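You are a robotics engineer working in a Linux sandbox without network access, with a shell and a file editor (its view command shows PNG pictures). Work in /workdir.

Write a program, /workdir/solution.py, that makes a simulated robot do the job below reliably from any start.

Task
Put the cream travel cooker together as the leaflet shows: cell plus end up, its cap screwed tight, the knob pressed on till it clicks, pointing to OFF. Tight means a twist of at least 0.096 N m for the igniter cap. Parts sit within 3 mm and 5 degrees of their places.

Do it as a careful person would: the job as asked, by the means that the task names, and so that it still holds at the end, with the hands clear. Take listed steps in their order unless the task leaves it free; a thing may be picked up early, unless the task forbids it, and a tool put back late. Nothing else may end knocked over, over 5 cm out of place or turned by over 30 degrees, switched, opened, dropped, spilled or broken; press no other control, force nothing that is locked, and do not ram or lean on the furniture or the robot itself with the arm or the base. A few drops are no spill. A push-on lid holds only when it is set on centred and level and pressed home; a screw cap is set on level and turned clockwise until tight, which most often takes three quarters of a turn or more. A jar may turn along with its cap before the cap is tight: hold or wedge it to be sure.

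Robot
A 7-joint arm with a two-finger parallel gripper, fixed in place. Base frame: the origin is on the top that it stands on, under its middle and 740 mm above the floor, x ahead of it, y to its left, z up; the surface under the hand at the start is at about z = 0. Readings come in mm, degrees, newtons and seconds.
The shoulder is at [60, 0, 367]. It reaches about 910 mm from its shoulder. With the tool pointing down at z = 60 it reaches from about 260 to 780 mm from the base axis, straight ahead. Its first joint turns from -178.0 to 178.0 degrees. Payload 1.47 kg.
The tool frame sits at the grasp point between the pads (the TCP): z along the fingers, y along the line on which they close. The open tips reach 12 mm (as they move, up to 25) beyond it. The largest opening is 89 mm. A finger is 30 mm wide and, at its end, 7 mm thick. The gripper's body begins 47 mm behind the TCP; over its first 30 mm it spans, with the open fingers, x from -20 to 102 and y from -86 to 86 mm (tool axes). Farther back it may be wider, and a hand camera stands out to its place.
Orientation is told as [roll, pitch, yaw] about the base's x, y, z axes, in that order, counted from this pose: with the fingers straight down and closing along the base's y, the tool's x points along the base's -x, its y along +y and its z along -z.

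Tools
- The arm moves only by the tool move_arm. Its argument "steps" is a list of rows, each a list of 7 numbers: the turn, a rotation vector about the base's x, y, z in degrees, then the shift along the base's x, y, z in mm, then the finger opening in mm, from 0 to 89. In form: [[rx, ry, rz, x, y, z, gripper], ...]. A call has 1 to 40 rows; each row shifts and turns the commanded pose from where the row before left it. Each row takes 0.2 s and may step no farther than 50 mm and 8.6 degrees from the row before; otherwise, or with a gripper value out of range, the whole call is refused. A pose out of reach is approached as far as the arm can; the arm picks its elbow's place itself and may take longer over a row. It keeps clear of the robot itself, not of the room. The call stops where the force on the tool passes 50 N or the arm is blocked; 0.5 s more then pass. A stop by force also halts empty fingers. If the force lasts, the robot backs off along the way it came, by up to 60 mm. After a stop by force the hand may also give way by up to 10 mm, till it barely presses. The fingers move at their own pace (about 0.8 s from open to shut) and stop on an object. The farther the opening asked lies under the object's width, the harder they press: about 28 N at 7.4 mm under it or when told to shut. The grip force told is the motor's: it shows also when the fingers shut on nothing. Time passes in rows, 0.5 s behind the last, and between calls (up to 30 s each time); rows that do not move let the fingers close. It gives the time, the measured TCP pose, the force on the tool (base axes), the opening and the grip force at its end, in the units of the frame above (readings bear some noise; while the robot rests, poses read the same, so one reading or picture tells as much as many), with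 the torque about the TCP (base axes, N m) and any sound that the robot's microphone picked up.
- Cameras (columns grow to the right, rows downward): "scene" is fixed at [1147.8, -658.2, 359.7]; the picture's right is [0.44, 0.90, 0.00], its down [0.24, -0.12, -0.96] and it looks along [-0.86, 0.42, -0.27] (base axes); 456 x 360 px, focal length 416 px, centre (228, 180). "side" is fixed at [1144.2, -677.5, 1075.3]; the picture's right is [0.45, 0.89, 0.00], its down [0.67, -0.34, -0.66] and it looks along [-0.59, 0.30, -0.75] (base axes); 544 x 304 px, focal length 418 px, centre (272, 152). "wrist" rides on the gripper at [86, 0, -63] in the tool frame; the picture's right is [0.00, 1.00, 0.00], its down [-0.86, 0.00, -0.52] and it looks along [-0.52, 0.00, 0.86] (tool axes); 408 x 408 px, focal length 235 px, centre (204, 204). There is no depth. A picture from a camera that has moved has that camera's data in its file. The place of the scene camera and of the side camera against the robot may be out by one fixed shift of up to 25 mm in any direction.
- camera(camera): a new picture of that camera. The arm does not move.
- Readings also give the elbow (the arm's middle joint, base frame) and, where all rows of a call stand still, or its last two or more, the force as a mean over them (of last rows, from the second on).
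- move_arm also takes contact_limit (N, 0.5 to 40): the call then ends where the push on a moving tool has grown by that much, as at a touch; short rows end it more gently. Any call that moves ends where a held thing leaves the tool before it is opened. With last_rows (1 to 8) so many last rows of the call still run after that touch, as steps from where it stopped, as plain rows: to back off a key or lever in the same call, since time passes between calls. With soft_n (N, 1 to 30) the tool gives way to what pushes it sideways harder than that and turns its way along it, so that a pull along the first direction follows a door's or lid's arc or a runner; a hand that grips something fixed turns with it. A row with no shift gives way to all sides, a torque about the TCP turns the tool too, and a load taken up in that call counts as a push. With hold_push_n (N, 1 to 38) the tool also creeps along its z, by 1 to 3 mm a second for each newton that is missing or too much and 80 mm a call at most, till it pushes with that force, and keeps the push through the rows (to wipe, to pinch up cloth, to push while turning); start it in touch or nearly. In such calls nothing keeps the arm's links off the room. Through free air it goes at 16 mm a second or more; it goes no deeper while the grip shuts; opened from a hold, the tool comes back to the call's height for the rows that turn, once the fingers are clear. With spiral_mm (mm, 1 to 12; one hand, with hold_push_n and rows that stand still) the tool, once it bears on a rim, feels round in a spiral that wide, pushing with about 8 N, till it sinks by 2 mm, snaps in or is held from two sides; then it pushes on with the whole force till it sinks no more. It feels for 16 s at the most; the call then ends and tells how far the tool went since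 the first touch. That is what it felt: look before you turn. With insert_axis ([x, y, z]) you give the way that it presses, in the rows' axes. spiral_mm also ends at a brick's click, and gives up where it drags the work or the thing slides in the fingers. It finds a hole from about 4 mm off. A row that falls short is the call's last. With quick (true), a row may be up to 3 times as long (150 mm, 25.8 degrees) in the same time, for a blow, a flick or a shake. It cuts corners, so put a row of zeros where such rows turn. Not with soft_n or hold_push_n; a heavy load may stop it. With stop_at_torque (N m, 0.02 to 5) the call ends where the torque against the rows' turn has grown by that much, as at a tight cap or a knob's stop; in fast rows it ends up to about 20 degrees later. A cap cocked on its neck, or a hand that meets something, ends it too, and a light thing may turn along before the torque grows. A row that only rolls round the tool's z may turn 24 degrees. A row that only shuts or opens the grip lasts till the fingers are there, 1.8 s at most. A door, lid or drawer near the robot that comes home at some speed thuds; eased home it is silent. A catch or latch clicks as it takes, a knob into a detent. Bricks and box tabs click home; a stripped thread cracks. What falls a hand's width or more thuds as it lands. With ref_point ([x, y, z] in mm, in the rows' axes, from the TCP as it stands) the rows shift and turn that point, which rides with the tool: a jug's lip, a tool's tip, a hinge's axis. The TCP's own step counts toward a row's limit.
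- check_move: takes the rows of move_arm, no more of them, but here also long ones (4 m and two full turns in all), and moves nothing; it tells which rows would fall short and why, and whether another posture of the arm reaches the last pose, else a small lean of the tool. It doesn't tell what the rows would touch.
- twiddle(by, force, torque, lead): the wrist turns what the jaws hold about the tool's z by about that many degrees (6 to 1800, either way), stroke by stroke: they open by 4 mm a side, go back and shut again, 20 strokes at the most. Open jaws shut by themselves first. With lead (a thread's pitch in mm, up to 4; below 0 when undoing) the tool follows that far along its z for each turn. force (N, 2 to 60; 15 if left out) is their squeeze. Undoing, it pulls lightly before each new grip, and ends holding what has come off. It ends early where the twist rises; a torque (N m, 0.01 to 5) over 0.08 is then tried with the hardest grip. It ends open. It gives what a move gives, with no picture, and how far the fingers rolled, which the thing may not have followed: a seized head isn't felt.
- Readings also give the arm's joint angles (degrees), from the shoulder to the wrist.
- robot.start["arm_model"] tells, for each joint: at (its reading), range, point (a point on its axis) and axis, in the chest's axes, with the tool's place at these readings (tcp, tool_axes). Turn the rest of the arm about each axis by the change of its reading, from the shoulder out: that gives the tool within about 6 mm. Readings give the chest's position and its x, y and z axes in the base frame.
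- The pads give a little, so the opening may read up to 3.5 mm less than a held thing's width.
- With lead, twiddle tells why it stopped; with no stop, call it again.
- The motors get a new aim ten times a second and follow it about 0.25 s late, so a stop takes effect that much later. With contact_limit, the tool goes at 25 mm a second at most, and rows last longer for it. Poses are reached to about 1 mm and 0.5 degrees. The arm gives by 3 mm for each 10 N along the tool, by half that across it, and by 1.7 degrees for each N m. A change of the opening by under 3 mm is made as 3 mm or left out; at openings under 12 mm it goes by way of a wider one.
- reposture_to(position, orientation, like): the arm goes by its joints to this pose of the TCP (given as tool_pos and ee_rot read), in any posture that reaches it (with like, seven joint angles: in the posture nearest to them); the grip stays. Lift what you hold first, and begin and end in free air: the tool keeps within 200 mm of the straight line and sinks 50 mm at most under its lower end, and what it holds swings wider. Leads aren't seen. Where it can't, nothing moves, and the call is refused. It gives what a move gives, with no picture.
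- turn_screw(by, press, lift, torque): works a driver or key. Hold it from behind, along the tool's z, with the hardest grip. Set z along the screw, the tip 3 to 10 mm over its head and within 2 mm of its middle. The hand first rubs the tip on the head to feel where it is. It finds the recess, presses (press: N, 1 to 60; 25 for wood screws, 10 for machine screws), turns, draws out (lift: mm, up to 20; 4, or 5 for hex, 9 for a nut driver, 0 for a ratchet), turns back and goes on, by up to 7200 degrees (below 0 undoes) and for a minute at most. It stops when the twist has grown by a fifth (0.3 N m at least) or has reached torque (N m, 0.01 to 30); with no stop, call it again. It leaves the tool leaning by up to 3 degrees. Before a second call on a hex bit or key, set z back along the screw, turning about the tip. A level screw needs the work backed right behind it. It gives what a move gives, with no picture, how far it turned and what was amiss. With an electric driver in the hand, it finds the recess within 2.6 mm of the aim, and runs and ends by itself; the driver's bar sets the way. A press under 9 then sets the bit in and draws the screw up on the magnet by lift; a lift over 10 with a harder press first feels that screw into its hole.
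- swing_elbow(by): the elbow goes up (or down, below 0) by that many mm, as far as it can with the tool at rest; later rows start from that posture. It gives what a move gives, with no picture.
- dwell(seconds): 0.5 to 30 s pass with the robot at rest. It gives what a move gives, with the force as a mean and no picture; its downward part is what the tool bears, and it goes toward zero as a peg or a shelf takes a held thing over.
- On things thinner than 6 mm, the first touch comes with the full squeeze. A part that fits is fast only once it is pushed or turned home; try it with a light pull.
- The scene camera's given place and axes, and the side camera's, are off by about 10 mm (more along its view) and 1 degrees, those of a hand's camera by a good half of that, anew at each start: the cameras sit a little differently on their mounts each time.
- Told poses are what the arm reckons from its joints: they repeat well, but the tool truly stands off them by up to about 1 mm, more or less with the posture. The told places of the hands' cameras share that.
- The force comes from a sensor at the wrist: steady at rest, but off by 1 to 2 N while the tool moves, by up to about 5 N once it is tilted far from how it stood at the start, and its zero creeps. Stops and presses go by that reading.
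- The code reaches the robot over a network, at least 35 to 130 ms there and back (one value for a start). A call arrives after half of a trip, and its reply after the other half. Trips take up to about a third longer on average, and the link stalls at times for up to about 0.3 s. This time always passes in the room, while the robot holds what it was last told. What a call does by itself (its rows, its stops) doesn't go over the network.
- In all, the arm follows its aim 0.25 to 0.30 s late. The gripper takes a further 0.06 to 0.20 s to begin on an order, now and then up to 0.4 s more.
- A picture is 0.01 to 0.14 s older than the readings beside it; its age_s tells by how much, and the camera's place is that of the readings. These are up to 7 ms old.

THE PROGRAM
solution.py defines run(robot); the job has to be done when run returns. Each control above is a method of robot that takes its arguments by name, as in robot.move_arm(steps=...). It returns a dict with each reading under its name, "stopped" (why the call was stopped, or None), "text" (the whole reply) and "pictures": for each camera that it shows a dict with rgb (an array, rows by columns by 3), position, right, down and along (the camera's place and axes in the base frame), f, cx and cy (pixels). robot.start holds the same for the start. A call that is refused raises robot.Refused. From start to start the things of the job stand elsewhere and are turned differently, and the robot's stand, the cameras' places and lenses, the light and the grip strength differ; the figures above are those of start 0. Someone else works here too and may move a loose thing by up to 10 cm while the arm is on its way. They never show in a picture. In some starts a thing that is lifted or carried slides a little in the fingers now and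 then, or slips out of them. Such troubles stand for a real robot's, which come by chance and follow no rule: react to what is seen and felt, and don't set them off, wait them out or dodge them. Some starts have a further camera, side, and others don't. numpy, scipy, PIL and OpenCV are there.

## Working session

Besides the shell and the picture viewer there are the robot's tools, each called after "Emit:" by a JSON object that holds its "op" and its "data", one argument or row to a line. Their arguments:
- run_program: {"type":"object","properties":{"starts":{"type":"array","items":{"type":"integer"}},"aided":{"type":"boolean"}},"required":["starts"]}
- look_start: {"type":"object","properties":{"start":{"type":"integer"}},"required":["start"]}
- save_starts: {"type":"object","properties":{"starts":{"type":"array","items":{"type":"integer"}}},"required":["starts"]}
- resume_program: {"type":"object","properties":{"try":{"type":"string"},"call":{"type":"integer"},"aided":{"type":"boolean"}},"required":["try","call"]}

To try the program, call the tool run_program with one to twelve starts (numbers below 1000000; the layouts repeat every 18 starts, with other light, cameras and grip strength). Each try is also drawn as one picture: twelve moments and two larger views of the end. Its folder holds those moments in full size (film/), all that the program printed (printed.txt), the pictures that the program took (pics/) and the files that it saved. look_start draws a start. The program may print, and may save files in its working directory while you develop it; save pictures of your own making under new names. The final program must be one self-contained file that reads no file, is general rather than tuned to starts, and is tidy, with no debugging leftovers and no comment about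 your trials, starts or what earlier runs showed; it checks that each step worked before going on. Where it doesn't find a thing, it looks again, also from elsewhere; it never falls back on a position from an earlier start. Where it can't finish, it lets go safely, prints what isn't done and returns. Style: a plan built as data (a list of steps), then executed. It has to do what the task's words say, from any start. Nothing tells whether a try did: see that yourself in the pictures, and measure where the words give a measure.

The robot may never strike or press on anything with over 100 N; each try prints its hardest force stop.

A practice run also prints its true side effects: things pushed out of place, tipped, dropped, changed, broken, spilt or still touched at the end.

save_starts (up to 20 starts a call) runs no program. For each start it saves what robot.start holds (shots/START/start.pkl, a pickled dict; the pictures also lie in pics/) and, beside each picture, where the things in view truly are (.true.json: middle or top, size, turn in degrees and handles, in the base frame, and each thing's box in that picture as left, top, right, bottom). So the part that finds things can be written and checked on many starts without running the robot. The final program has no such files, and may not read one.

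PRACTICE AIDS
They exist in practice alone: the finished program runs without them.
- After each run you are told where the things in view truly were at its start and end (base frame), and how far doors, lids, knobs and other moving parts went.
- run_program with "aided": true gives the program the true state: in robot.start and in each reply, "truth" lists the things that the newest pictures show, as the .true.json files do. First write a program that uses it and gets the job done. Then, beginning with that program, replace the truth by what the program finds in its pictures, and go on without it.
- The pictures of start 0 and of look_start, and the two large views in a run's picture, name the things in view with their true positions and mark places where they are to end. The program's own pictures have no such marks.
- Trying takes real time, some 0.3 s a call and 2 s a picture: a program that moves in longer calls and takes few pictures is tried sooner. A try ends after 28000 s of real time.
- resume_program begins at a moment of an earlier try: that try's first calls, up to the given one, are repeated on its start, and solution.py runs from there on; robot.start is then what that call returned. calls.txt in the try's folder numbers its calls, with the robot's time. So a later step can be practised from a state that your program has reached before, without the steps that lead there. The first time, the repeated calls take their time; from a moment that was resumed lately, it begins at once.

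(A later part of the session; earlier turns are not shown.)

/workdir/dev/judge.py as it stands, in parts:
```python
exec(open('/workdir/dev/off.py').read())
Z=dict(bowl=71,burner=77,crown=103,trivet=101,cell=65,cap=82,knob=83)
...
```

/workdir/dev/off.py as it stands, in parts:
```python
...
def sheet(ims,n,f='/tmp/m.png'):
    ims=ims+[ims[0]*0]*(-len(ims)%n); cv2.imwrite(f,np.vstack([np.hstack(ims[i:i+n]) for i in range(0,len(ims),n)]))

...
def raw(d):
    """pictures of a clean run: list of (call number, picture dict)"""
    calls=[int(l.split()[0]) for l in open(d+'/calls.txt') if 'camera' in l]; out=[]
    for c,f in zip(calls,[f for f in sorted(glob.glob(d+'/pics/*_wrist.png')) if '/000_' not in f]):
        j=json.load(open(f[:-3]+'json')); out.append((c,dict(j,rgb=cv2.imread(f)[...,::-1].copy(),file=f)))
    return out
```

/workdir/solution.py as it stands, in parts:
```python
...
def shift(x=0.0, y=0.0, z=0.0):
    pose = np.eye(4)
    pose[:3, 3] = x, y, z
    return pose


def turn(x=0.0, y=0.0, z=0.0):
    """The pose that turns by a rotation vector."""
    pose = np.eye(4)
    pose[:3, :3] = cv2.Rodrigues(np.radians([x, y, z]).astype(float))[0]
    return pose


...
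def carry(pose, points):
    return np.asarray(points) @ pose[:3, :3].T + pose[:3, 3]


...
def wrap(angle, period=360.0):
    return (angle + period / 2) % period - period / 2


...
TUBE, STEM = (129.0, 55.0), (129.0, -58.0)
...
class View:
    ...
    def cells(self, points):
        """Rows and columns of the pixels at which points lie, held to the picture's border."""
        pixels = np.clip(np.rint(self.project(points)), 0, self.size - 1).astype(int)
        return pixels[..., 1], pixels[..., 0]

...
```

View /tmp/m1.png

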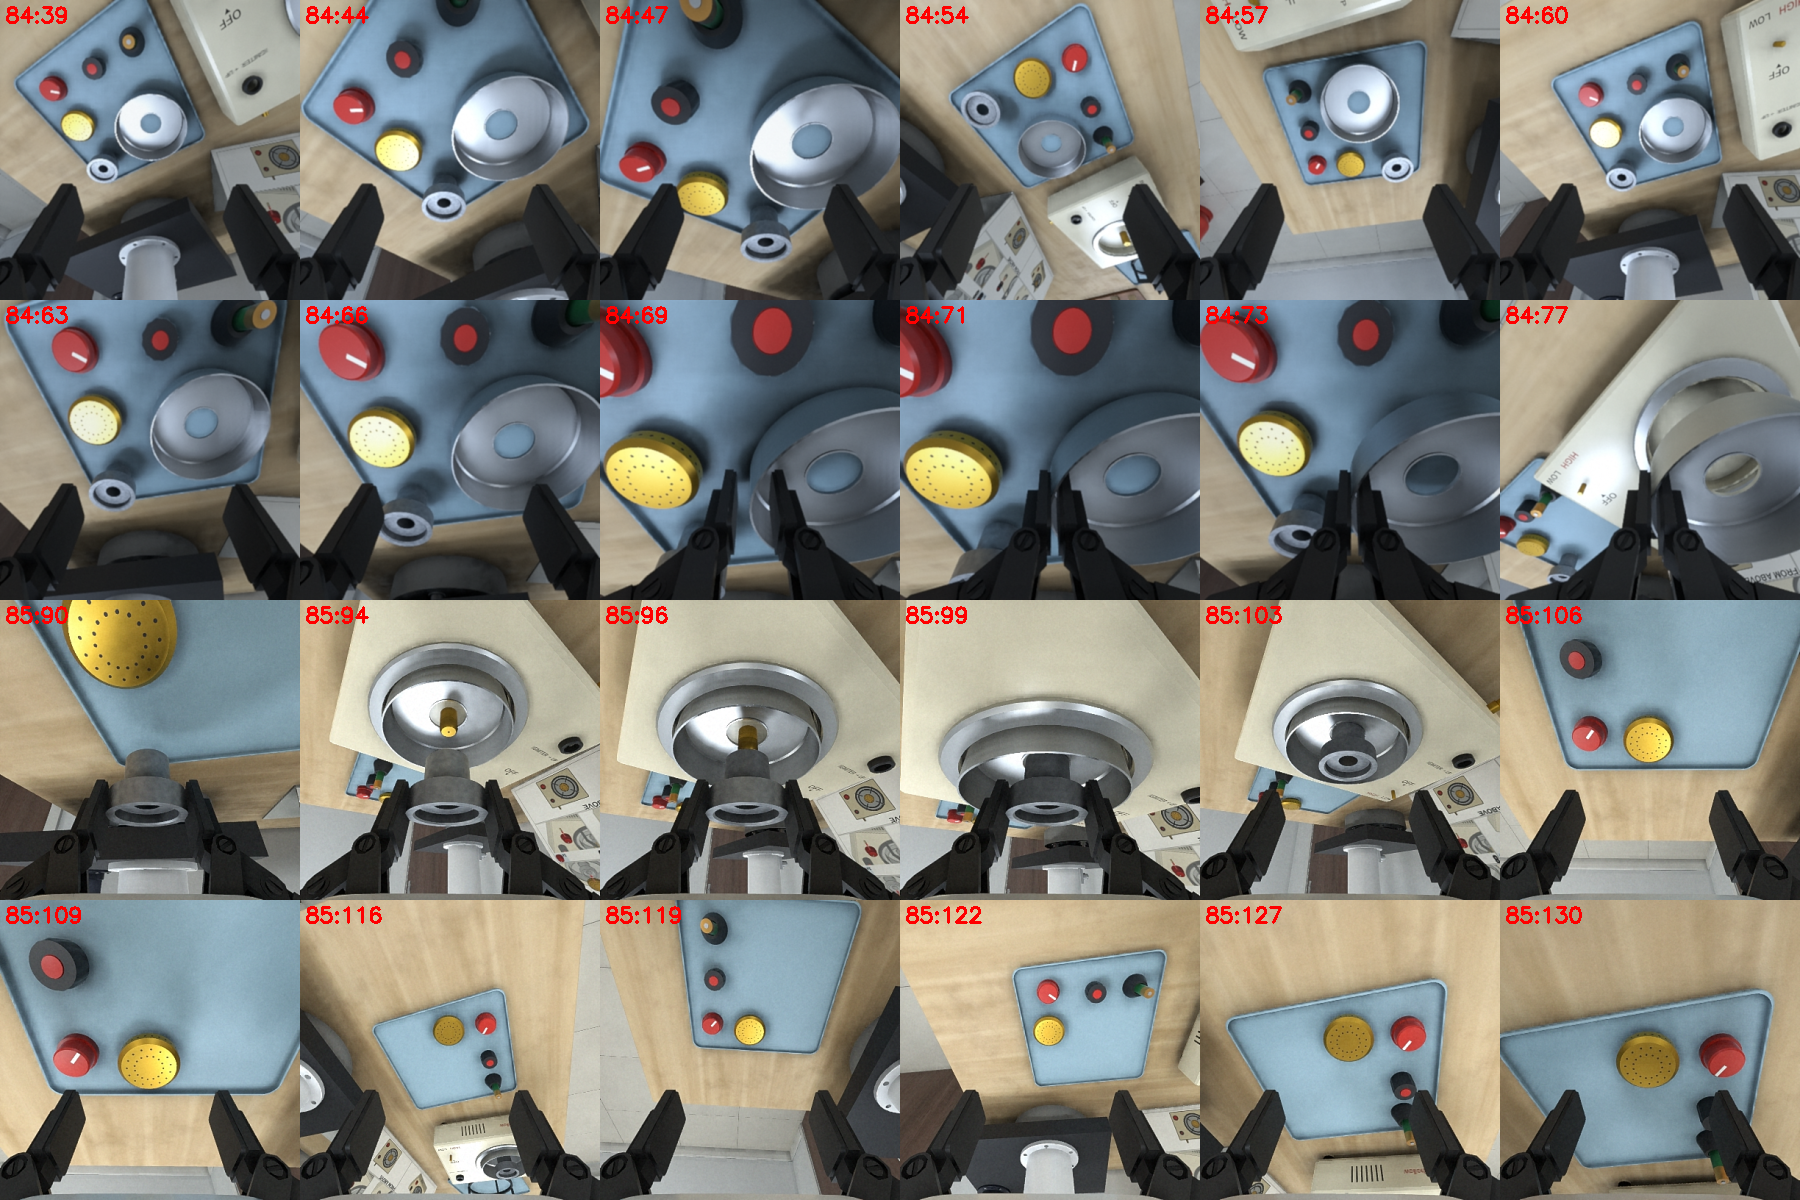

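Emit:
{"op": "run_program", "data": {
  "starts": [95,96,97,98,99,100,1001,2002,3003,40004,500005,600006]
}}

```text
start 95: the program ran to its end; ended at 516 s after 282 calls; force stops 0; side effects: none; picture: runs/033_start95/film.png
truly, at the start (base frame, mm): cream travel cooker middle [580.0, -105.0, 42.0], turned 130.0 degrees; steel spill bowl middle [326.0, 3.0, 21.0], turned 134.0 degrees; grey burner middle [230.0, 70.0, 27.0], turned 134.0 degrees; brass flame crown middle [293.0, 127.0, 14.0], turned 134.0 degrees; black trivet middle [775.0, -363.0, 35.0], turned 158.0 degrees; igniter cell middle [440.0, 62.0, 33.0], turned 134.0 degrees; igniter cap middle [406.0, 130.0, 16.0], turned -61.0 degrees; red gas knob middle [346.0, 170.0, 15.0], turned -176.0 degrees; cooker leaflet middle [329.0, -280.0, 133.0], turned 134.0 degrees
truly, at the end (base frame, mm): cream travel cooker middle [580.0, -105.0, 42.0], turned 130.0 degrees; steel spill bowl middle [610.0, -123.0, 71.0], turned 142.0 degrees; grey burner middle [611.0, -124.0, 77.0], turned 99.0 degrees; brass flame crown middle [611.0, -124.0, 103.0], turned 144.0 degrees; black trivet middle [611.0, -124.0, 101.0], turned -140.0 degrees; igniter cell middle [485.0, -60.0, 65.0], turned 116.0 degrees; igniter cap middle [485.0, -60.0, 82.0], turned -104.0 degrees; red gas knob middle [572.0, 13.0, 83.0], turned 130.0 degrees; cell holder middle [440.0, 62.0, 15.0], turned 134.0 degrees; cooker leaflet middle [329.0, -280.0, 133.0], turned 134.0 degrees; first draining tray middle [775.0, -363.0, 6.0], turned 146.0 degrees; second draining tray middle [332.0, 65.0, 6.0], turned 134.0 degrees
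The cooker is put together.

start 96: the program ran to its end; ended at 547 s after 296 calls; force stops 0; side effects: none; picture: runs/033_start96/film.png
truly, at the start (base frame, mm): cream travel cooker middle [311.0, -275.0, 42.0], turned 88.0 degrees; steel spill bowl middle [266.0, -26.0, 21.0], turned 86.0 degrees; grey burner middle [253.0, 91.0, 27.0], turned 86.0 degrees; brass flame crown middle [334.0, 96.0, 14.0], turned -103.0 degrees; black trivet middle [322.0, -605.0, 35.0], turned 102.0 degrees; igniter cell middle [386.0, -72.0, 33.0], turned 86.0 degrees; igniter cap middle [412.0, 10.0, 16.0], turned 15.0 degrees; red gas knob middle [424.0, 95.0, 15.0], turned 157.0 degrees; cell holder middle [386.0, -72.0, 15.0], turned 86.0 degrees
truly, at the end (base frame, mm): cream travel cooker middle [311.0, -275.0, 42.0], turned 88.0 degrees; steel spill bowl middle [320.0, -309.0, 71.0], turned -51.0 degrees; grey burner middle [321.0, -309.0, 77.0], turned 9.0 degrees; brass flame crown middle [321.0, -309.0, 103.0], turned 120.0 degrees; black trivet middle [321.0, -309.0, 101.0], turned 88.0 degrees; igniter cell middle [272.0, -178.0, 65.0], turned 58.0 degrees; igniter cap middle [271.0, -178.0, 82.0], turned -14.0 degrees; red gas knob middle [384.0, -182.0, 83.0], turned 87.0 degrees; cell holder middle [386.0, -72.0, 15.0], turned 86.0 degrees; cooker leaflet middle [28.0, -394.0, 133.0], turned 86.0 degrees; first draining tray middle [322.0, -605.0, 6.0], turned 90.0 degrees; second draining tray middle [317.0, 11.0, 6.0], turned 86.0 degrees
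press the knob on, pointing to OFF: the knob has moved
The cooker is put together.

start 97: the program ran to its end; ended at 554 s after 295 calls; force stops 0; side effects: none; picture: runs/033_start97/film.png
truly, at the start (base frame, mm): cream travel cooker middle [328.0, -419.0, 42.0], turned 91.0 degrees; steel spill bowl middle [279.0, -180.0, 21.0], turned 94.0 degrees; grey burner middle [249.0, -67.0, 27.0], turned 94.0 degrees; brass flame crown middle [334.0, -64.0, 14.0], turned 94.0 degrees; black trivet middle [298.0, -728.0, 35.0], turned 118.0 degrees; igniter cell middle [404.0, -209.0, 33.0], turned 94.0 degrees; igniter cap middle [406.0, -136.0, 16.0], turned -7.0 degrees; red gas knob middle [405.0, -43.0, 15.0], turned -124.0 degrees; cell holder middle [404.0, -209.0, 15.0], turned 94.0 degrees; second draining tray middle [324.0, -137.0, 6.0], turned 94.0 degrees
truly, at the end (base frame, mm): cream travel cooker middle [328.0, -419.0, 42.0], turned 91.0 degrees; steel spill bowl middle [340.0, -451.0, 71.0], turned 65.0 degrees; grey burner middle [340.0, -452.0, 77.0], turned 50.0 degrees; brass flame crown middle [340.0, -452.0, 103.0], turned 106.0 degrees; black trivet middle [340.0, -453.0, 101.0], turned 91.0 degrees; igniter cap middle [282.0, -324.0, 82.0], turned -21.0 degrees; red gas knob middle [394.0, -321.0, 83.0], turned 92.0 degrees; cell holder middle [404.0, -209.0, 15.0], turned 94.0 degrees; first draining tray middle [298.0, -729.0, 6.0], turned 106.0 degrees; cooker leaflet middle [1.0, -546.0, 133.0], turned 82.0 degrees; second draining tray middle [324.0, -137.0, 6.0], turned 94.0 degrees
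screw the cap on tight: the cap has moved
The cooker is put together.

start 98: the program ran to its end; ended at 594 s after 313 calls; force stops 0; side effects: none; picture: runs/033_start98/film.png
truly, at the start (base frame, mm): cream travel cooker middle [600.0, -46.0, 42.0], turned -135.0 degrees; steel spill bowl middle [348.0, 9.0, 21.0], turned 134.0 degrees; grey burner middle [234.0, 92.0, 27.0], turned 45.0 degrees; brass flame crown middle [316.0, 134.0, 14.0], turned 134.0 degrees; black trivet middle [749.0, -346.0, 35.0], turned 136.0 degrees; igniter cell middle [463.0, 66.0, 33.0], turned 134.0 degrees; igniter cap middle [417.0, 114.0, 16.0], turned 134.0 degrees; red gas knob middle [370.0, 175.0, 15.0], turned -176.0 degrees; cooker leaflet middle [320.0, -345.0, 133.0], turned 145.0 degrees
truly, at the end (base frame, mm): cream travel cooker middle [540.0, -122.0, 42.0], turned -135.0 degrees; steel spill bowl middle [556.0, -90.0, 71.0], turned 119.0 degrees; grey burner middle [556.0, -91.0, 77.0], turned 0.0 degrees; brass flame crown middle [557.0, -91.0, 103.0], turned 133.0 degrees; black trivet middle [557.0, -92.0, 101.0], turned -136.0 degrees; igniter cell middle [502.0, -221.0, 65.0], turned 97.0 degrees; igniter cap middle [502.0, -220.0, 82.0], turned 79.0 degrees; red gas knob middle [423.0, -140.0, 83.0], turned -136.0 degrees; cell holder middle [463.0, 66.0, 15.0], turned 134.0 degrees; cooker leaflet middle [320.0, -345.0, 133.0], turned 145.0 degrees; first draining tray middle [749.0, -346.0, 6.0], turned 124.0 degrees; second draining tray middle [355.0, 71.0, 6.0], turned 134.0 degrees
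find the cooker: the views of the cooker do not agree
The cooker is put together.

start 99: the program ran to its end; ended at 526 s after 285 calls; force stops 0; side effects: none; picture: runs/033_start99/film.png
truly, at the start (base frame, mm): cream travel cooker middle [328.0, -422.0, 42.0], turned 176.0 degrees; steel spill bowl middle [237.0, -176.0, 21.0], turned 92.0 degrees; grey burner middle [211.0, -61.0, 27.0], turned 92.0 degrees; brass flame crown middle [296.0, -62.0, 14.0], turned 92.0 degrees; black trivet middle [320.0, -732.0, 35.0], turned 98.0 degrees; igniter cell middle [361.0, -209.0, 33.0], turned 92.0 degrees; igniter cap middle [334.0, -123.0, 16.0], turned 10.0 degrees; red gas knob middle [381.0, -64.0, 15.0], turned 119.0 degrees; cooker leaflet middle [17.0, -385.0, 133.0], turned 88.0 degrees
truly, at the end (base frame, mm): cream travel cooker middle [328.0, -422.0, 42.0], turned 176.0 degrees; steel spill bowl middle [362.0, -412.0, 71.0], turned 119.0 degrees; grey burner middle [362.0, -414.0, 77.0], turned 58.0 degrees; brass flame crown middle [362.0, -414.0, 103.0], turned 103.0 degrees; black trivet middle [362.0, -414.0, 101.0], turned 86.0 degrees; igniter cell middle [229.0, -459.0, 65.0], turned 78.0 degrees; igniter cap middle [230.0, -460.0, 82.0], turned -24.0 degrees; red gas knob middle [237.0, -347.0, 83.0], turned 176.0 degrees; cell holder middle [361.0, -209.0, 15.0], turned 92.0 degrees; cooker leaflet middle [17.0, -385.0, 133.0], turned 88.0 degrees; first draining tray middle [319.0, -733.0, 6.0], turned 86.0 degrees; second draining tray middle [284.0, -134.0, 6.0], turned 92.0 degrees
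press the knob on, pointing to OFF: the knob has moved
The cooker is put together.

start 100: the program ran to its end; ended at 528 s after 278 calls; force stops 0; side effects: none; picture: runs/033_start100/film.png
truly, at the start (base frame, mm): cream travel cooker middle [324.0, -397.0, 42.0], turned 94.0 degrees; steel spill bowl middle [273.0, -155.0, 21.0], turned 91.0 degrees; grey burner middle [225.0, -38.0, 27.0], turned 91.0 degrees; brass flame crown middle [334.0, -42.0, 14.0], turned 91.0 degrees; black trivet middle [301.0, -699.0, 35.0], turned 108.0 degrees; igniter cell middle [397.0, -190.0, 33.0], turned 91.0 degrees; igniter cap middle [418.0, -111.0, 16.0], turned -138.0 degrees; red gas knob middle [416.0, -41.0, 15.0], turned 96.0 degrees; cooker leaflet middle [3.0, -350.0, 133.0], turned 76.0 degrees; cell holder middle [397.0, -190.0, 15.0], turned 91.0 degrees; second draining tray middle [320.0, -114.0, 6.0], turned 91.0 degrees
truly, at the end (base frame, mm): cream travel cooker middle [324.0, -396.0, 42.0], turned 94.0 degrees; steel spill bowl middle [338.0, -428.0, 71.0], turned 79.0 degrees; grey burner middle [337.0, -429.0, 77.0], turned 53.0 degrees; brass flame crown middle [336.0, -429.0, 103.0], turned 107.0 degrees; black trivet middle [337.0, -429.0, 101.0], turned -176.0 degrees; igniter cell middle [274.0, -304.0, 65.0], turned 57.0 degrees; igniter cap middle [273.0, -304.0, 82.0], turned 165.0 degrees; red gas knob middle [386.0, -296.0, 83.0], turned 94.0 degrees; cell holder middle [397.0, -190.0, 15.0], turned 91.0 degrees; first draining tray middle [302.0, -699.0, 6.0], turned 96.0 degrees; cooker leaflet middle [3.0, -350.0, 133.0], turned 76.0 degrees; second draining tray middle [320.0, -114.0, 6.0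], turned 91.0 degrees
press the knob on, pointing to OFF: the knob has moved
The cooker is put together.

start 1001: the program ran to its end; ended at 565 s after 278 calls; force stops 0; side effects: none; picture: runs/033_start1001/film.png
truly, at the start (base frame, mm): cream travel cooker middle [310.0, -395.0, 42.0], turned 91.0 degrees; steel spill bowl middle [229.0, -137.0, 21.0], turned 84.0 degrees; grey burner middle [218.0, -20.0, 27.0], turned 84.0 degrees; brass flame crown middle [302.0, -32.0, 14.0], turned 84.0 degrees; black trivet middle [297.0, -688.0, 35.0], turned 113.0 degrees; igniter cell middle [347.0, -187.0, 33.0], turned 84.0 degrees; igniter cap middle [354.0, -121.0, 16.0], turned 84.0 degrees; red gas knob middle [378.0, -26.0, 15.0], turned 112.0 degrees; cell holder middle [347.0, -187.0, 15.0], turned 84.0 degrees; second draining tray middle [280.0, -102.0, 6.0], turned 84.0 degrees
truly, at the end (base frame, mm): cream travel cooker middle [310.0, -395.0, 42.0], turned 91.0 degrees; steel spill bowl middle [322.0, -428.0, 71.0], turned 146.0 degrees; grey burner middle [321.0, -429.0, 77.0], turned 41.0 degrees; brass flame crown middle [321.0, -428.0, 103.0], turned -34.0 degrees; black trivet middle [322.0, -428.0, 101.0], turned 93.0 degrees; igniter cap middle [264.0, -300.0, 82.0], turned 0.0 degrees; red gas knob middle [377.0, -298.0, 83.0], turned 91.0 degrees; cell holder middle [347.0, -187.0, 15.0], turned 84.0 degrees; cooker leaflet middle [14.0, -452.0, 133.0], turned 86.0 degrees; first draining tray middle [297.0, -689.0, 6.0], turned 101.0 degrees; second draining tray middle [280.0, -102.0, 6.0], turned 84.0 degrees
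The cooker is put together.

start 2002: the program ran to its end; ended at 506 s after 272 calls; force stops 0; side effects: none; picture: runs/033_start2002/film.png
truly, at the start (base frame, mm): cream travel cooker middle [568.0, -104.0, 42.0], turned 141.0 degrees; steel spill bowl middle [355.0, 24.0, 21.0], turned 138.0 degrees; grey burner middle [243.0, 103.0, 27.0], turned 158.0 degrees; brass flame crown middle [314.0, 146.0, 14.0], turned 138.0 degrees; black trivet middle [806.0, -319.0, 35.0], turned 130.0 degrees; igniter cell middle [465.0, 89.0, 33.0], turned 138.0 degrees; igniter cap middle [446.0, 149.0, 16.0], turned -85.0 degrees; red gas knob middle [386.0, 121.0, 15.0], turned 51.0 degrees; cell holder middle [465.0, 89.0, 15.0], turned 138.0 degrees; second draining tray middle [357.0, 86.0, 6.0], turned 138.0 degrees
truly, at the end (base frame, mm): cream travel cooker middle [568.0, -104.0, 42.0], turned 140.0 degrees; steel spill bowl middle [600.0, -116.0, 71.0], turned 115.0 degrees; grey burner middle [601.0, -117.0, 77.0], turned 120.0 degrees; brass flame crown middle [601.0, -117.0, 103.0], turned 143.0 degrees; black trivet middle [601.0, -118.0, 101.0], turned 140.0 degrees; igniter cap middle [466.0, -77.0, 82.0], turned -141.0 degrees; red gas knob middle [538.0, 10.0, 83.0], turned 140.0 degrees; cell holder middle [465.0, 89.0, 15.0], turned 138.0 degrees; cooker leaflet middle [364.0, -341.0, 133.0], turned 131.0 degrees; first draining tray middle [806.0, -320.0, 6.0], turned 118.0 degrees; second draining tray middle [357.0, 86.0, 6.0], turned 138.0 degrees
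The cooker is put together.

start 3003: the program ran to its end; ended at 572 s after 290 calls; force stops 0; side effects: none; picture: runs/033_start3003/film.png
truly, at the start (base frame, mm): cream travel cooker middle [389.0, -287.0, 42.0], turned -83.0 degrees; steel spill bowl middle [267.0, -33.0, 21.0], turned 91.0 degrees; grey burner middle [231.0, 97.0, 27.0], turned -1.0 degrees; brass flame crown middle [328.0, 80.0, 14.0], turned 91.0 degrees; black trivet middle [302.0, -599.0, 35.0], turned 102.0 degrees; igniter cell middle [391.0, -68.0, 33.0], turned 91.0 degrees; igniter cap middle [379.0, 7.0, 16.0], turned -115.0 degrees; red gas knob middle [396.0, 75.0, 15.0], turned 141.0 degrees; cell holder middle [391.0, -68.0, 15.0], turned 91.0 degrees; second draining tray middle [315.0, 8.0, 6.0], turned 91.0 degrees
truly, at the end (base frame, mm): cream travel cooker middle [389.0, -287.0, 42.0], turned -83.0 degrees; steel spill bowl middle [375.0, -255.0, 71.0], turned 143.0 degrees; grey burner middle [375.0, -256.0, 77.0], turned -69.0 degrees; brass flame crown middle [375.0, -256.0, 103.0], turned 113.0 degrees; black trivet middle [375.0, -256.0, 101.0], turned 97.0 degrees; igniter cell middle [444.0, -378.0, 65.0], turned 60.0 degrees; igniter cap middle [444.0, -377.0, 82.0], turned -151.0 degrees; red gas knob middle [331.0, -390.0, 83.0], turned -82.0 degrees; cell holder middle [391.0, -68.0, 15.0], turned 91.0 degrees; first draining tray middle [302.0, -599.0, 6.0], turned 90.0 degrees; second draining tray middle [315.0, 8.0, 6.0], turned 91.0 degrees; cooker leaflet middle [3.0, -363.0, 133.0], turned 88.0 degrees
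The cooker is put together.

start 40004: the program ran to its end; ended at 616 s after 318 calls; force stops 0; side effects: none; picture: runs/033_start40004/film.png
truly, at the start (base frame, mm): cream travel cooker middle [600.0, -46.0, 42.0], turned -135.0 degrees; steel spill bowl middle [348.0, 9.0, 21.0], turned 134.0 degrees; grey burner middle [234.0, 92.0, 27.0], turned 45.0 degrees; brass flame crown middle [316.0, 134.0, 14.0], turned 134.0 degrees; black trivet middle [749.0, -346.0, 35.0], turned 136.0 degrees; igniter cell middle [463.0, 66.0, 33.0], turned 134.0 degrees; igniter cap middle [417.0, 114.0, 16.0], turned 134.0 degrees; red gas knob middle [370.0, 175.0, 15.0], turned -176.0 degrees; cell holder middle [463.0, 66.0, 15.0], turned 134.0 degrees; second draining tray middle [355.0, 71.0, 6.0], turned 134.0 degrees
truly, at the end (base frame, mm): cream travel cooker middle [600.0, -46.0, 42.0], turned -135.0 degrees; steel spill bowl middle [616.0, -14.0, 71.0], turned 118.0 degrees; grey burner middle [616.0, -15.0, 77.0], turned 15.0 degrees; brass flame crown middle [616.0, -16.0, 103.0], turned 32.0 degrees; black trivet middle [616.0, -15.0, 101.0], turned -135.0 degrees; igniter cell middle [562.0, -145.0, 65.0], turned 121.0 degrees; igniter cap middle [562.0, -145.0, 82.0], turned 99.0 degrees; red gas knob middle [483.0, -64.0, 83.0], turned -136.0 degrees; cell holder middle [463.0, 67.0, 15.0], turned 134.0 degrees; second draining tray middle [355.0, 71.0, 6.0], turned 134.0 degrees; first draining tray middle [749.0, -346.0, 6.0], turned 124.0 degrees
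set the spill bowl into the well: the bowl did not go into its seat
set the flame crown on top: stopped in row 5: the held thing left the tool; the commanded pose is now the measured one
The cooker is put together.

start 500005: the program ran to its end; ended at 545 s after 294 calls; force stops 0; side effects: none; picture: runs/033_start500005/film.png
truly, at the start (base frame, mm): cream travel cooker middle [581.0, -112.0, 42.0], turned 35.0 degrees; steel spill bowl middle [366.0, 17.0, 21.0], turned 145.0 degrees; grey burner middle [259.0, 66.0, 27.0], turned 145.0 degrees; brass flame crown middle [311.0, 133.0, 14.0], turned 145.0 degrees; black trivet middle [801.0, -305.0, 35.0], turned 157.0 degrees; igniter cell middle [468.0, 96.0, 33.0], turned 145.0 degrees; igniter cap middle [414.0, 134.0, 16.0], turned 145.0 degrees; red gas knob middle [379.0, 181.0, 15.0], turned -40.0 degrees; cooker leaflet middle [350.0, -339.0, 133.0], turned 127.0 degrees; cell holder middle [468.0, 96.0, 15.0], turned 145.0 degrees; second draining tray middle [361.0, 80.0, 6.0], turned 145.0 degrees
truly, at the end (base frame, mm): cream travel cooker middle [581.0, -112.0, 42.0], turned 35.0 degrees; steel spill bowl middle [560.0, -139.0, 71.0], turned 120.0 degrees; grey burner middle [561.0, -140.0, 77.0], turned 105.0 degrees; brass flame crown middle [562.0, -141.0, 103.0], turned 135.0 degrees; black trivet middle [562.0, -140.0, 101.0], turned 125.0 degrees; igniter cell middle [634.0, -21.0, 65.0], turned 136.0 degrees; igniter cap middle [634.0, -20.0, 82.0], turned 61.0 degrees; red gas knob middle [699.0, -112.0, 83.0], turned 35.0 degrees; first draining tray middle [801.0, -305.0, 6.0], turned 145.0 degrees; cell holder middle [468.0, 96.0, 15.0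], turned 145.0 degrees; cooker leaflet middle [350.0, -339.0, 133.0], turned 127.0 degrees; second draining tray middle [361.0, 80.0, 6.0], turned 145.0 degrees
The cooker is put together.

start 600006: the program ran to its end; ended at 605 s after 316 calls; force stops 0; side effects: none; picture: runs/033_start600006/film.png
truly, at the start (base frame, mm): cream travel cooker middle [327.0, -378.0, 42.0], turned 93.0 degrees; steel spill bowl middle [277.0, -135.0, 21.0], turned 88.0 degrees; grey burner middle [258.0, -19.0, 27.0], turned 88.0 degrees; brass flame crown middle [343.0, -25.0, 14.0], turned 88.0 degrees; black trivet middle [375.0, -697.0, 35.0], turned 107.0 degrees; igniter cell middle [398.0, -176.0, 33.0], turned 88.0 degrees; igniter cap middle [400.0, -110.0, 16.0], turned 88.0 degrees; red gas knob middle [411.0, -34.0, 15.0], turned 138.0 degrees; cooker leaflet middle [9.0, -379.0, 133.0], turned 72.0 degrees
truly, at the end (base frame, mm): cream travel cooker middle [327.0, -378.0, 42.0], turned 93.0 degrees; steel spill bowl middle [340.0, -409.0, 71.0], turned 105.0 degrees; grey burner middle [340.0, -410.0, 77.0], turned 46.0 degrees; brass flame crown middle [340.0, -411.0, 103.0], turned -44.0 degrees; black trivet middle [340.0, -411.0, 101.0], turned -177.0 degrees; igniter cell middle [279.0, -284.0, 65.0], turned 57.0 degrees; igniter cap middle [278.0, -284.0, 82.0], turned 61.0 degrees; red gas knob middle [391.0, -279.0, 83.0], turned 93.0 degrees; cell holder middle [398.0, -176.0, 15.0], turned 88.0 degrees; cooker leaflet middle [9.0, -379.0, 133.0], turned 72.0 degrees; first draining tray middle [375.0, -697.0, 6.0], turned 95.0 degrees; second draining tray middle [326.0, -96.0, 6.0], turned 88.0 degrees
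set the trivet on the deck: the trivet did not come up with the hand
The cooker is put together.
```

```bash
cd /workdir; cmp solution.py runs/032_start83/solution.py && cmp solution.py runs/033_start95/solution.py && echo "same file"; python3 - <<'E'
exec(open('dev/off.py').read())
# start, cooker x y yaw, then x y of bowl burner crown trivet cap knob, then trivet yaw, knob yaw
T='''83 310 -395 91 321 -428 321 -429 322 -429 322 -428 264 -300 377 -298 93 92
84 327 -378 93 340 -410 340 -411 339 -411 339 -411 278 -284 391 -278 -177 93
85 331 -407 177 365 -397 364 -398 365 -398 365 -398 232 -446 238 -333 87 177
86 318 -372 7 286 -387 287 -387 287 -387 287 -388 408 -317 421 -429 96 7
87 389 -287 -83 375 -255 375 -256 375 -256 376 -256 444 -377 332 -391 98 -83
88 606 -88 137 638 -102 638 -103 639 -103 638 -102 506 -56 582 27 137 138
89 336 -280 87 346 -313 346 -314 346 -314 346 -314 296 -182 409 -187 177 88
90 316 -312 -7 281 -319 282 -319 282 -319 282 -319 417 -281 403 -393 82 -8
91 581 -112 35 560 -139 561 -140 561 -140 560 -140 634 -20 699 -112 125 35
92 380 -388 -170 411 -371 411 -372 411 -372 410 -372 293 -448 273 -337 -170 -171
93 617 -66 46 602 -96 603 -97 603 -97 603 -98 652 34 734 -44 136 46
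94 568 -104 141 601 -116 601 -117 601 -117 601 -117 466 -77 538 10 140 140
95 580 -105 130 610 -123 611 -124 611 -124 611 -124 485 -60 572 13 -140 130
96 311 -275 88 320 -309 321 -309 321 -309 321 -309 271 -178 384 -182 88 87
97 328 -419 91 340 -451 340 -452 340 -452 340 -453 282 -324 394 -321 91 92
98 540 -122 -135 556 -90 556 -91 557 -91 557 -92 502 -220 423 -140 -136 -136
99 328 -422 176 362 -412 362 -414 362 -414 362 -414 230 -460 237 -347 86 176
100 324 -396 94 338 -428 337 -429 336 -429 337 -429 273 -304 386 -296 -176 94
1001 310 -395 91 322 -428 321 -429 321 -428 322 -428 264 -300 377 -298 93 91
2002 568 -104 140 600 -116 601 -117 601 -117 601 -118 466 -77 538 10 140 140
3003 389 -287 -83 375 -255 375 -256 375 -256 375 -256 444 -377 331 -390 97 -82
40004 600 -46 -135 616 -14 616 -15 616 -16 616 -15 562 -145 483 -64 -135 -136
500005 581 -112 35 560 -139 561 -140 562 -141 562 -140 634 -20 699 -112 125 35
600006 327 -378 93 340 -409 340 -410 340 -411 340 -411 278 -284 391 -279 -177 93'''
W=[];A=[]
for l in T.splitlines():
    x=list(map(float,l.split())); c=shift(x[1],x[2])@turn(z=x[3])@shift(-33,-11)
    due=carry(c,[(0,0,0)]*4+[(*TUBE,0),(*STEM,0)])[:,:2]
    W.append(np.linalg.norm(due-np.reshape(x[4:16],(6,2)),axis=1).max()); A.append(max(abs(wrap(x[16]-x[3],90)),abs(wrap(x[17]-x[3]))))
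print(len(W),'worst mm',max(W),'worst deg',max(A))
ims=[];cells=[]
def tag(a,t):
    im=cv2.resize(a,(300,300),interpolation=cv2.INTER_CUBIC); cv2.putText(im,t,(5,24),0,0.8,(0,0,255),2); return im
for n in (95,96,97,98,99,100,1001,2002,3003,40004,500005,600006):
    d='runs/033_start%d'%n; P=raw(d); tw=[int(l.split()[0]) for l in open(d+'/calls.txt') if 'twiddle' in l]
    ims.append(tag(P[-1][1]['rgb'][10:330,44:364,::-1],str(n)))
    before=[p for c,p in P if c<tw[0]]; cells.append(tag(before[-4]['rgb'][100:340,84:324,::-1],str(n)))
P=raw('runs/033_start98')
sheet(ims+cells+[tag(p['rgb'][...,::-1],'98:%d'%c) for c,p in P[2:14]],6,'/tmp/m1.png')
E
```

```text
same file
24 worst mm 2.0233594401545694 worst deg 2.0
```

View /tmp/m1.png

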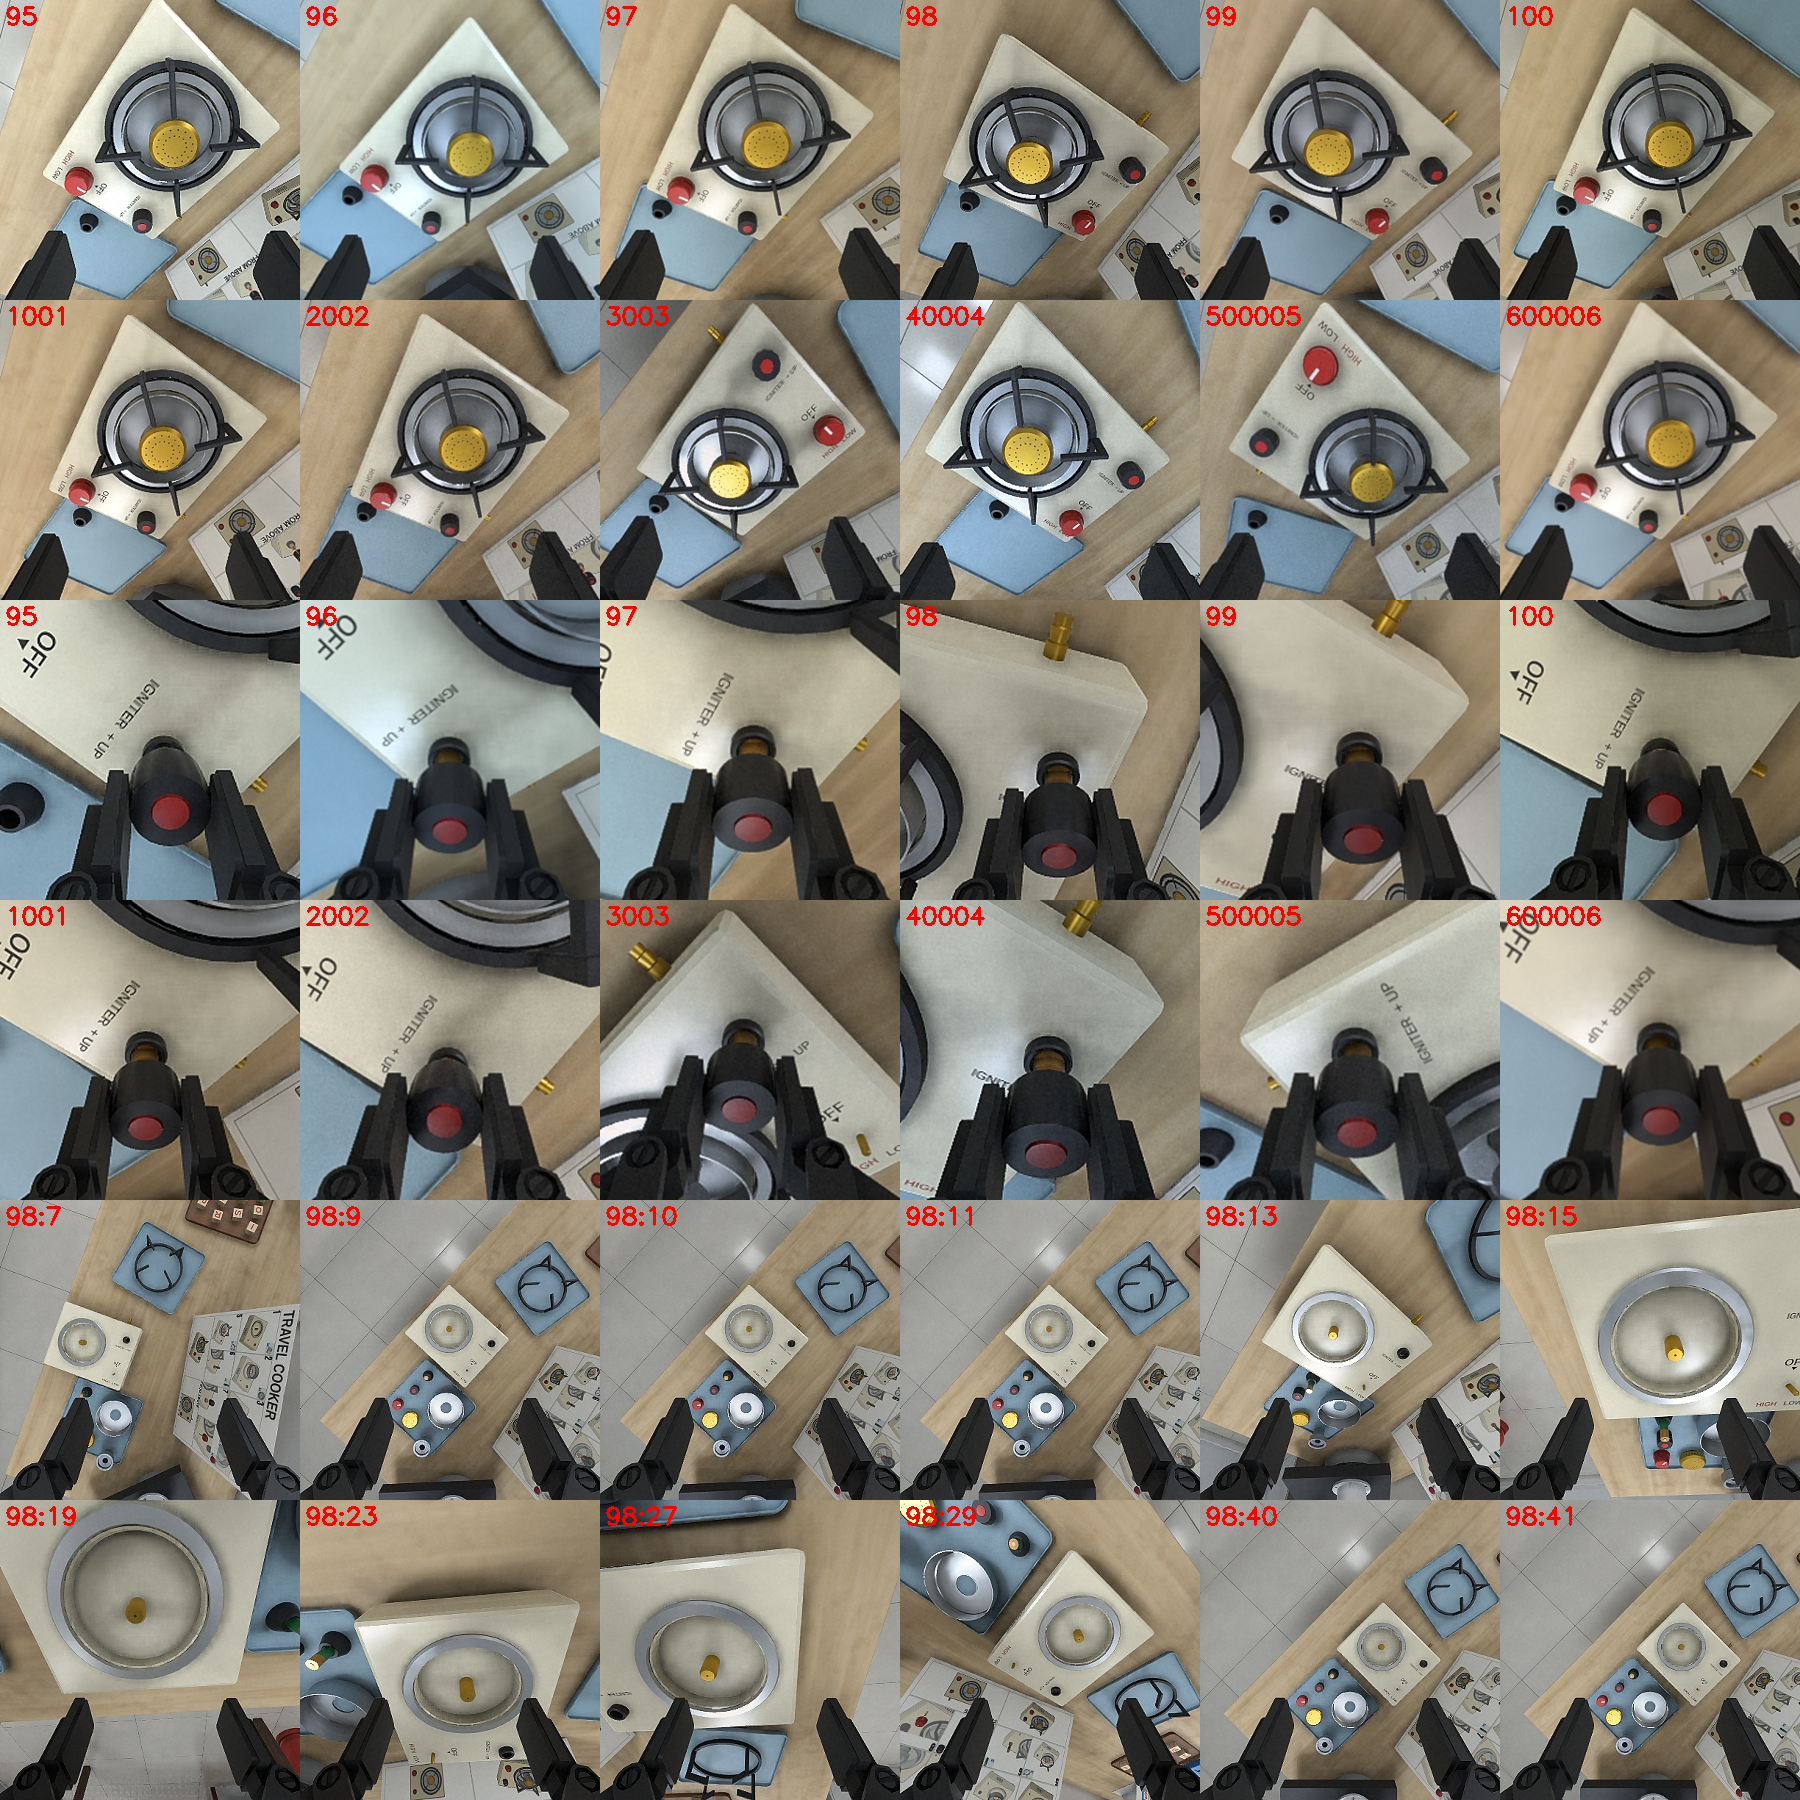

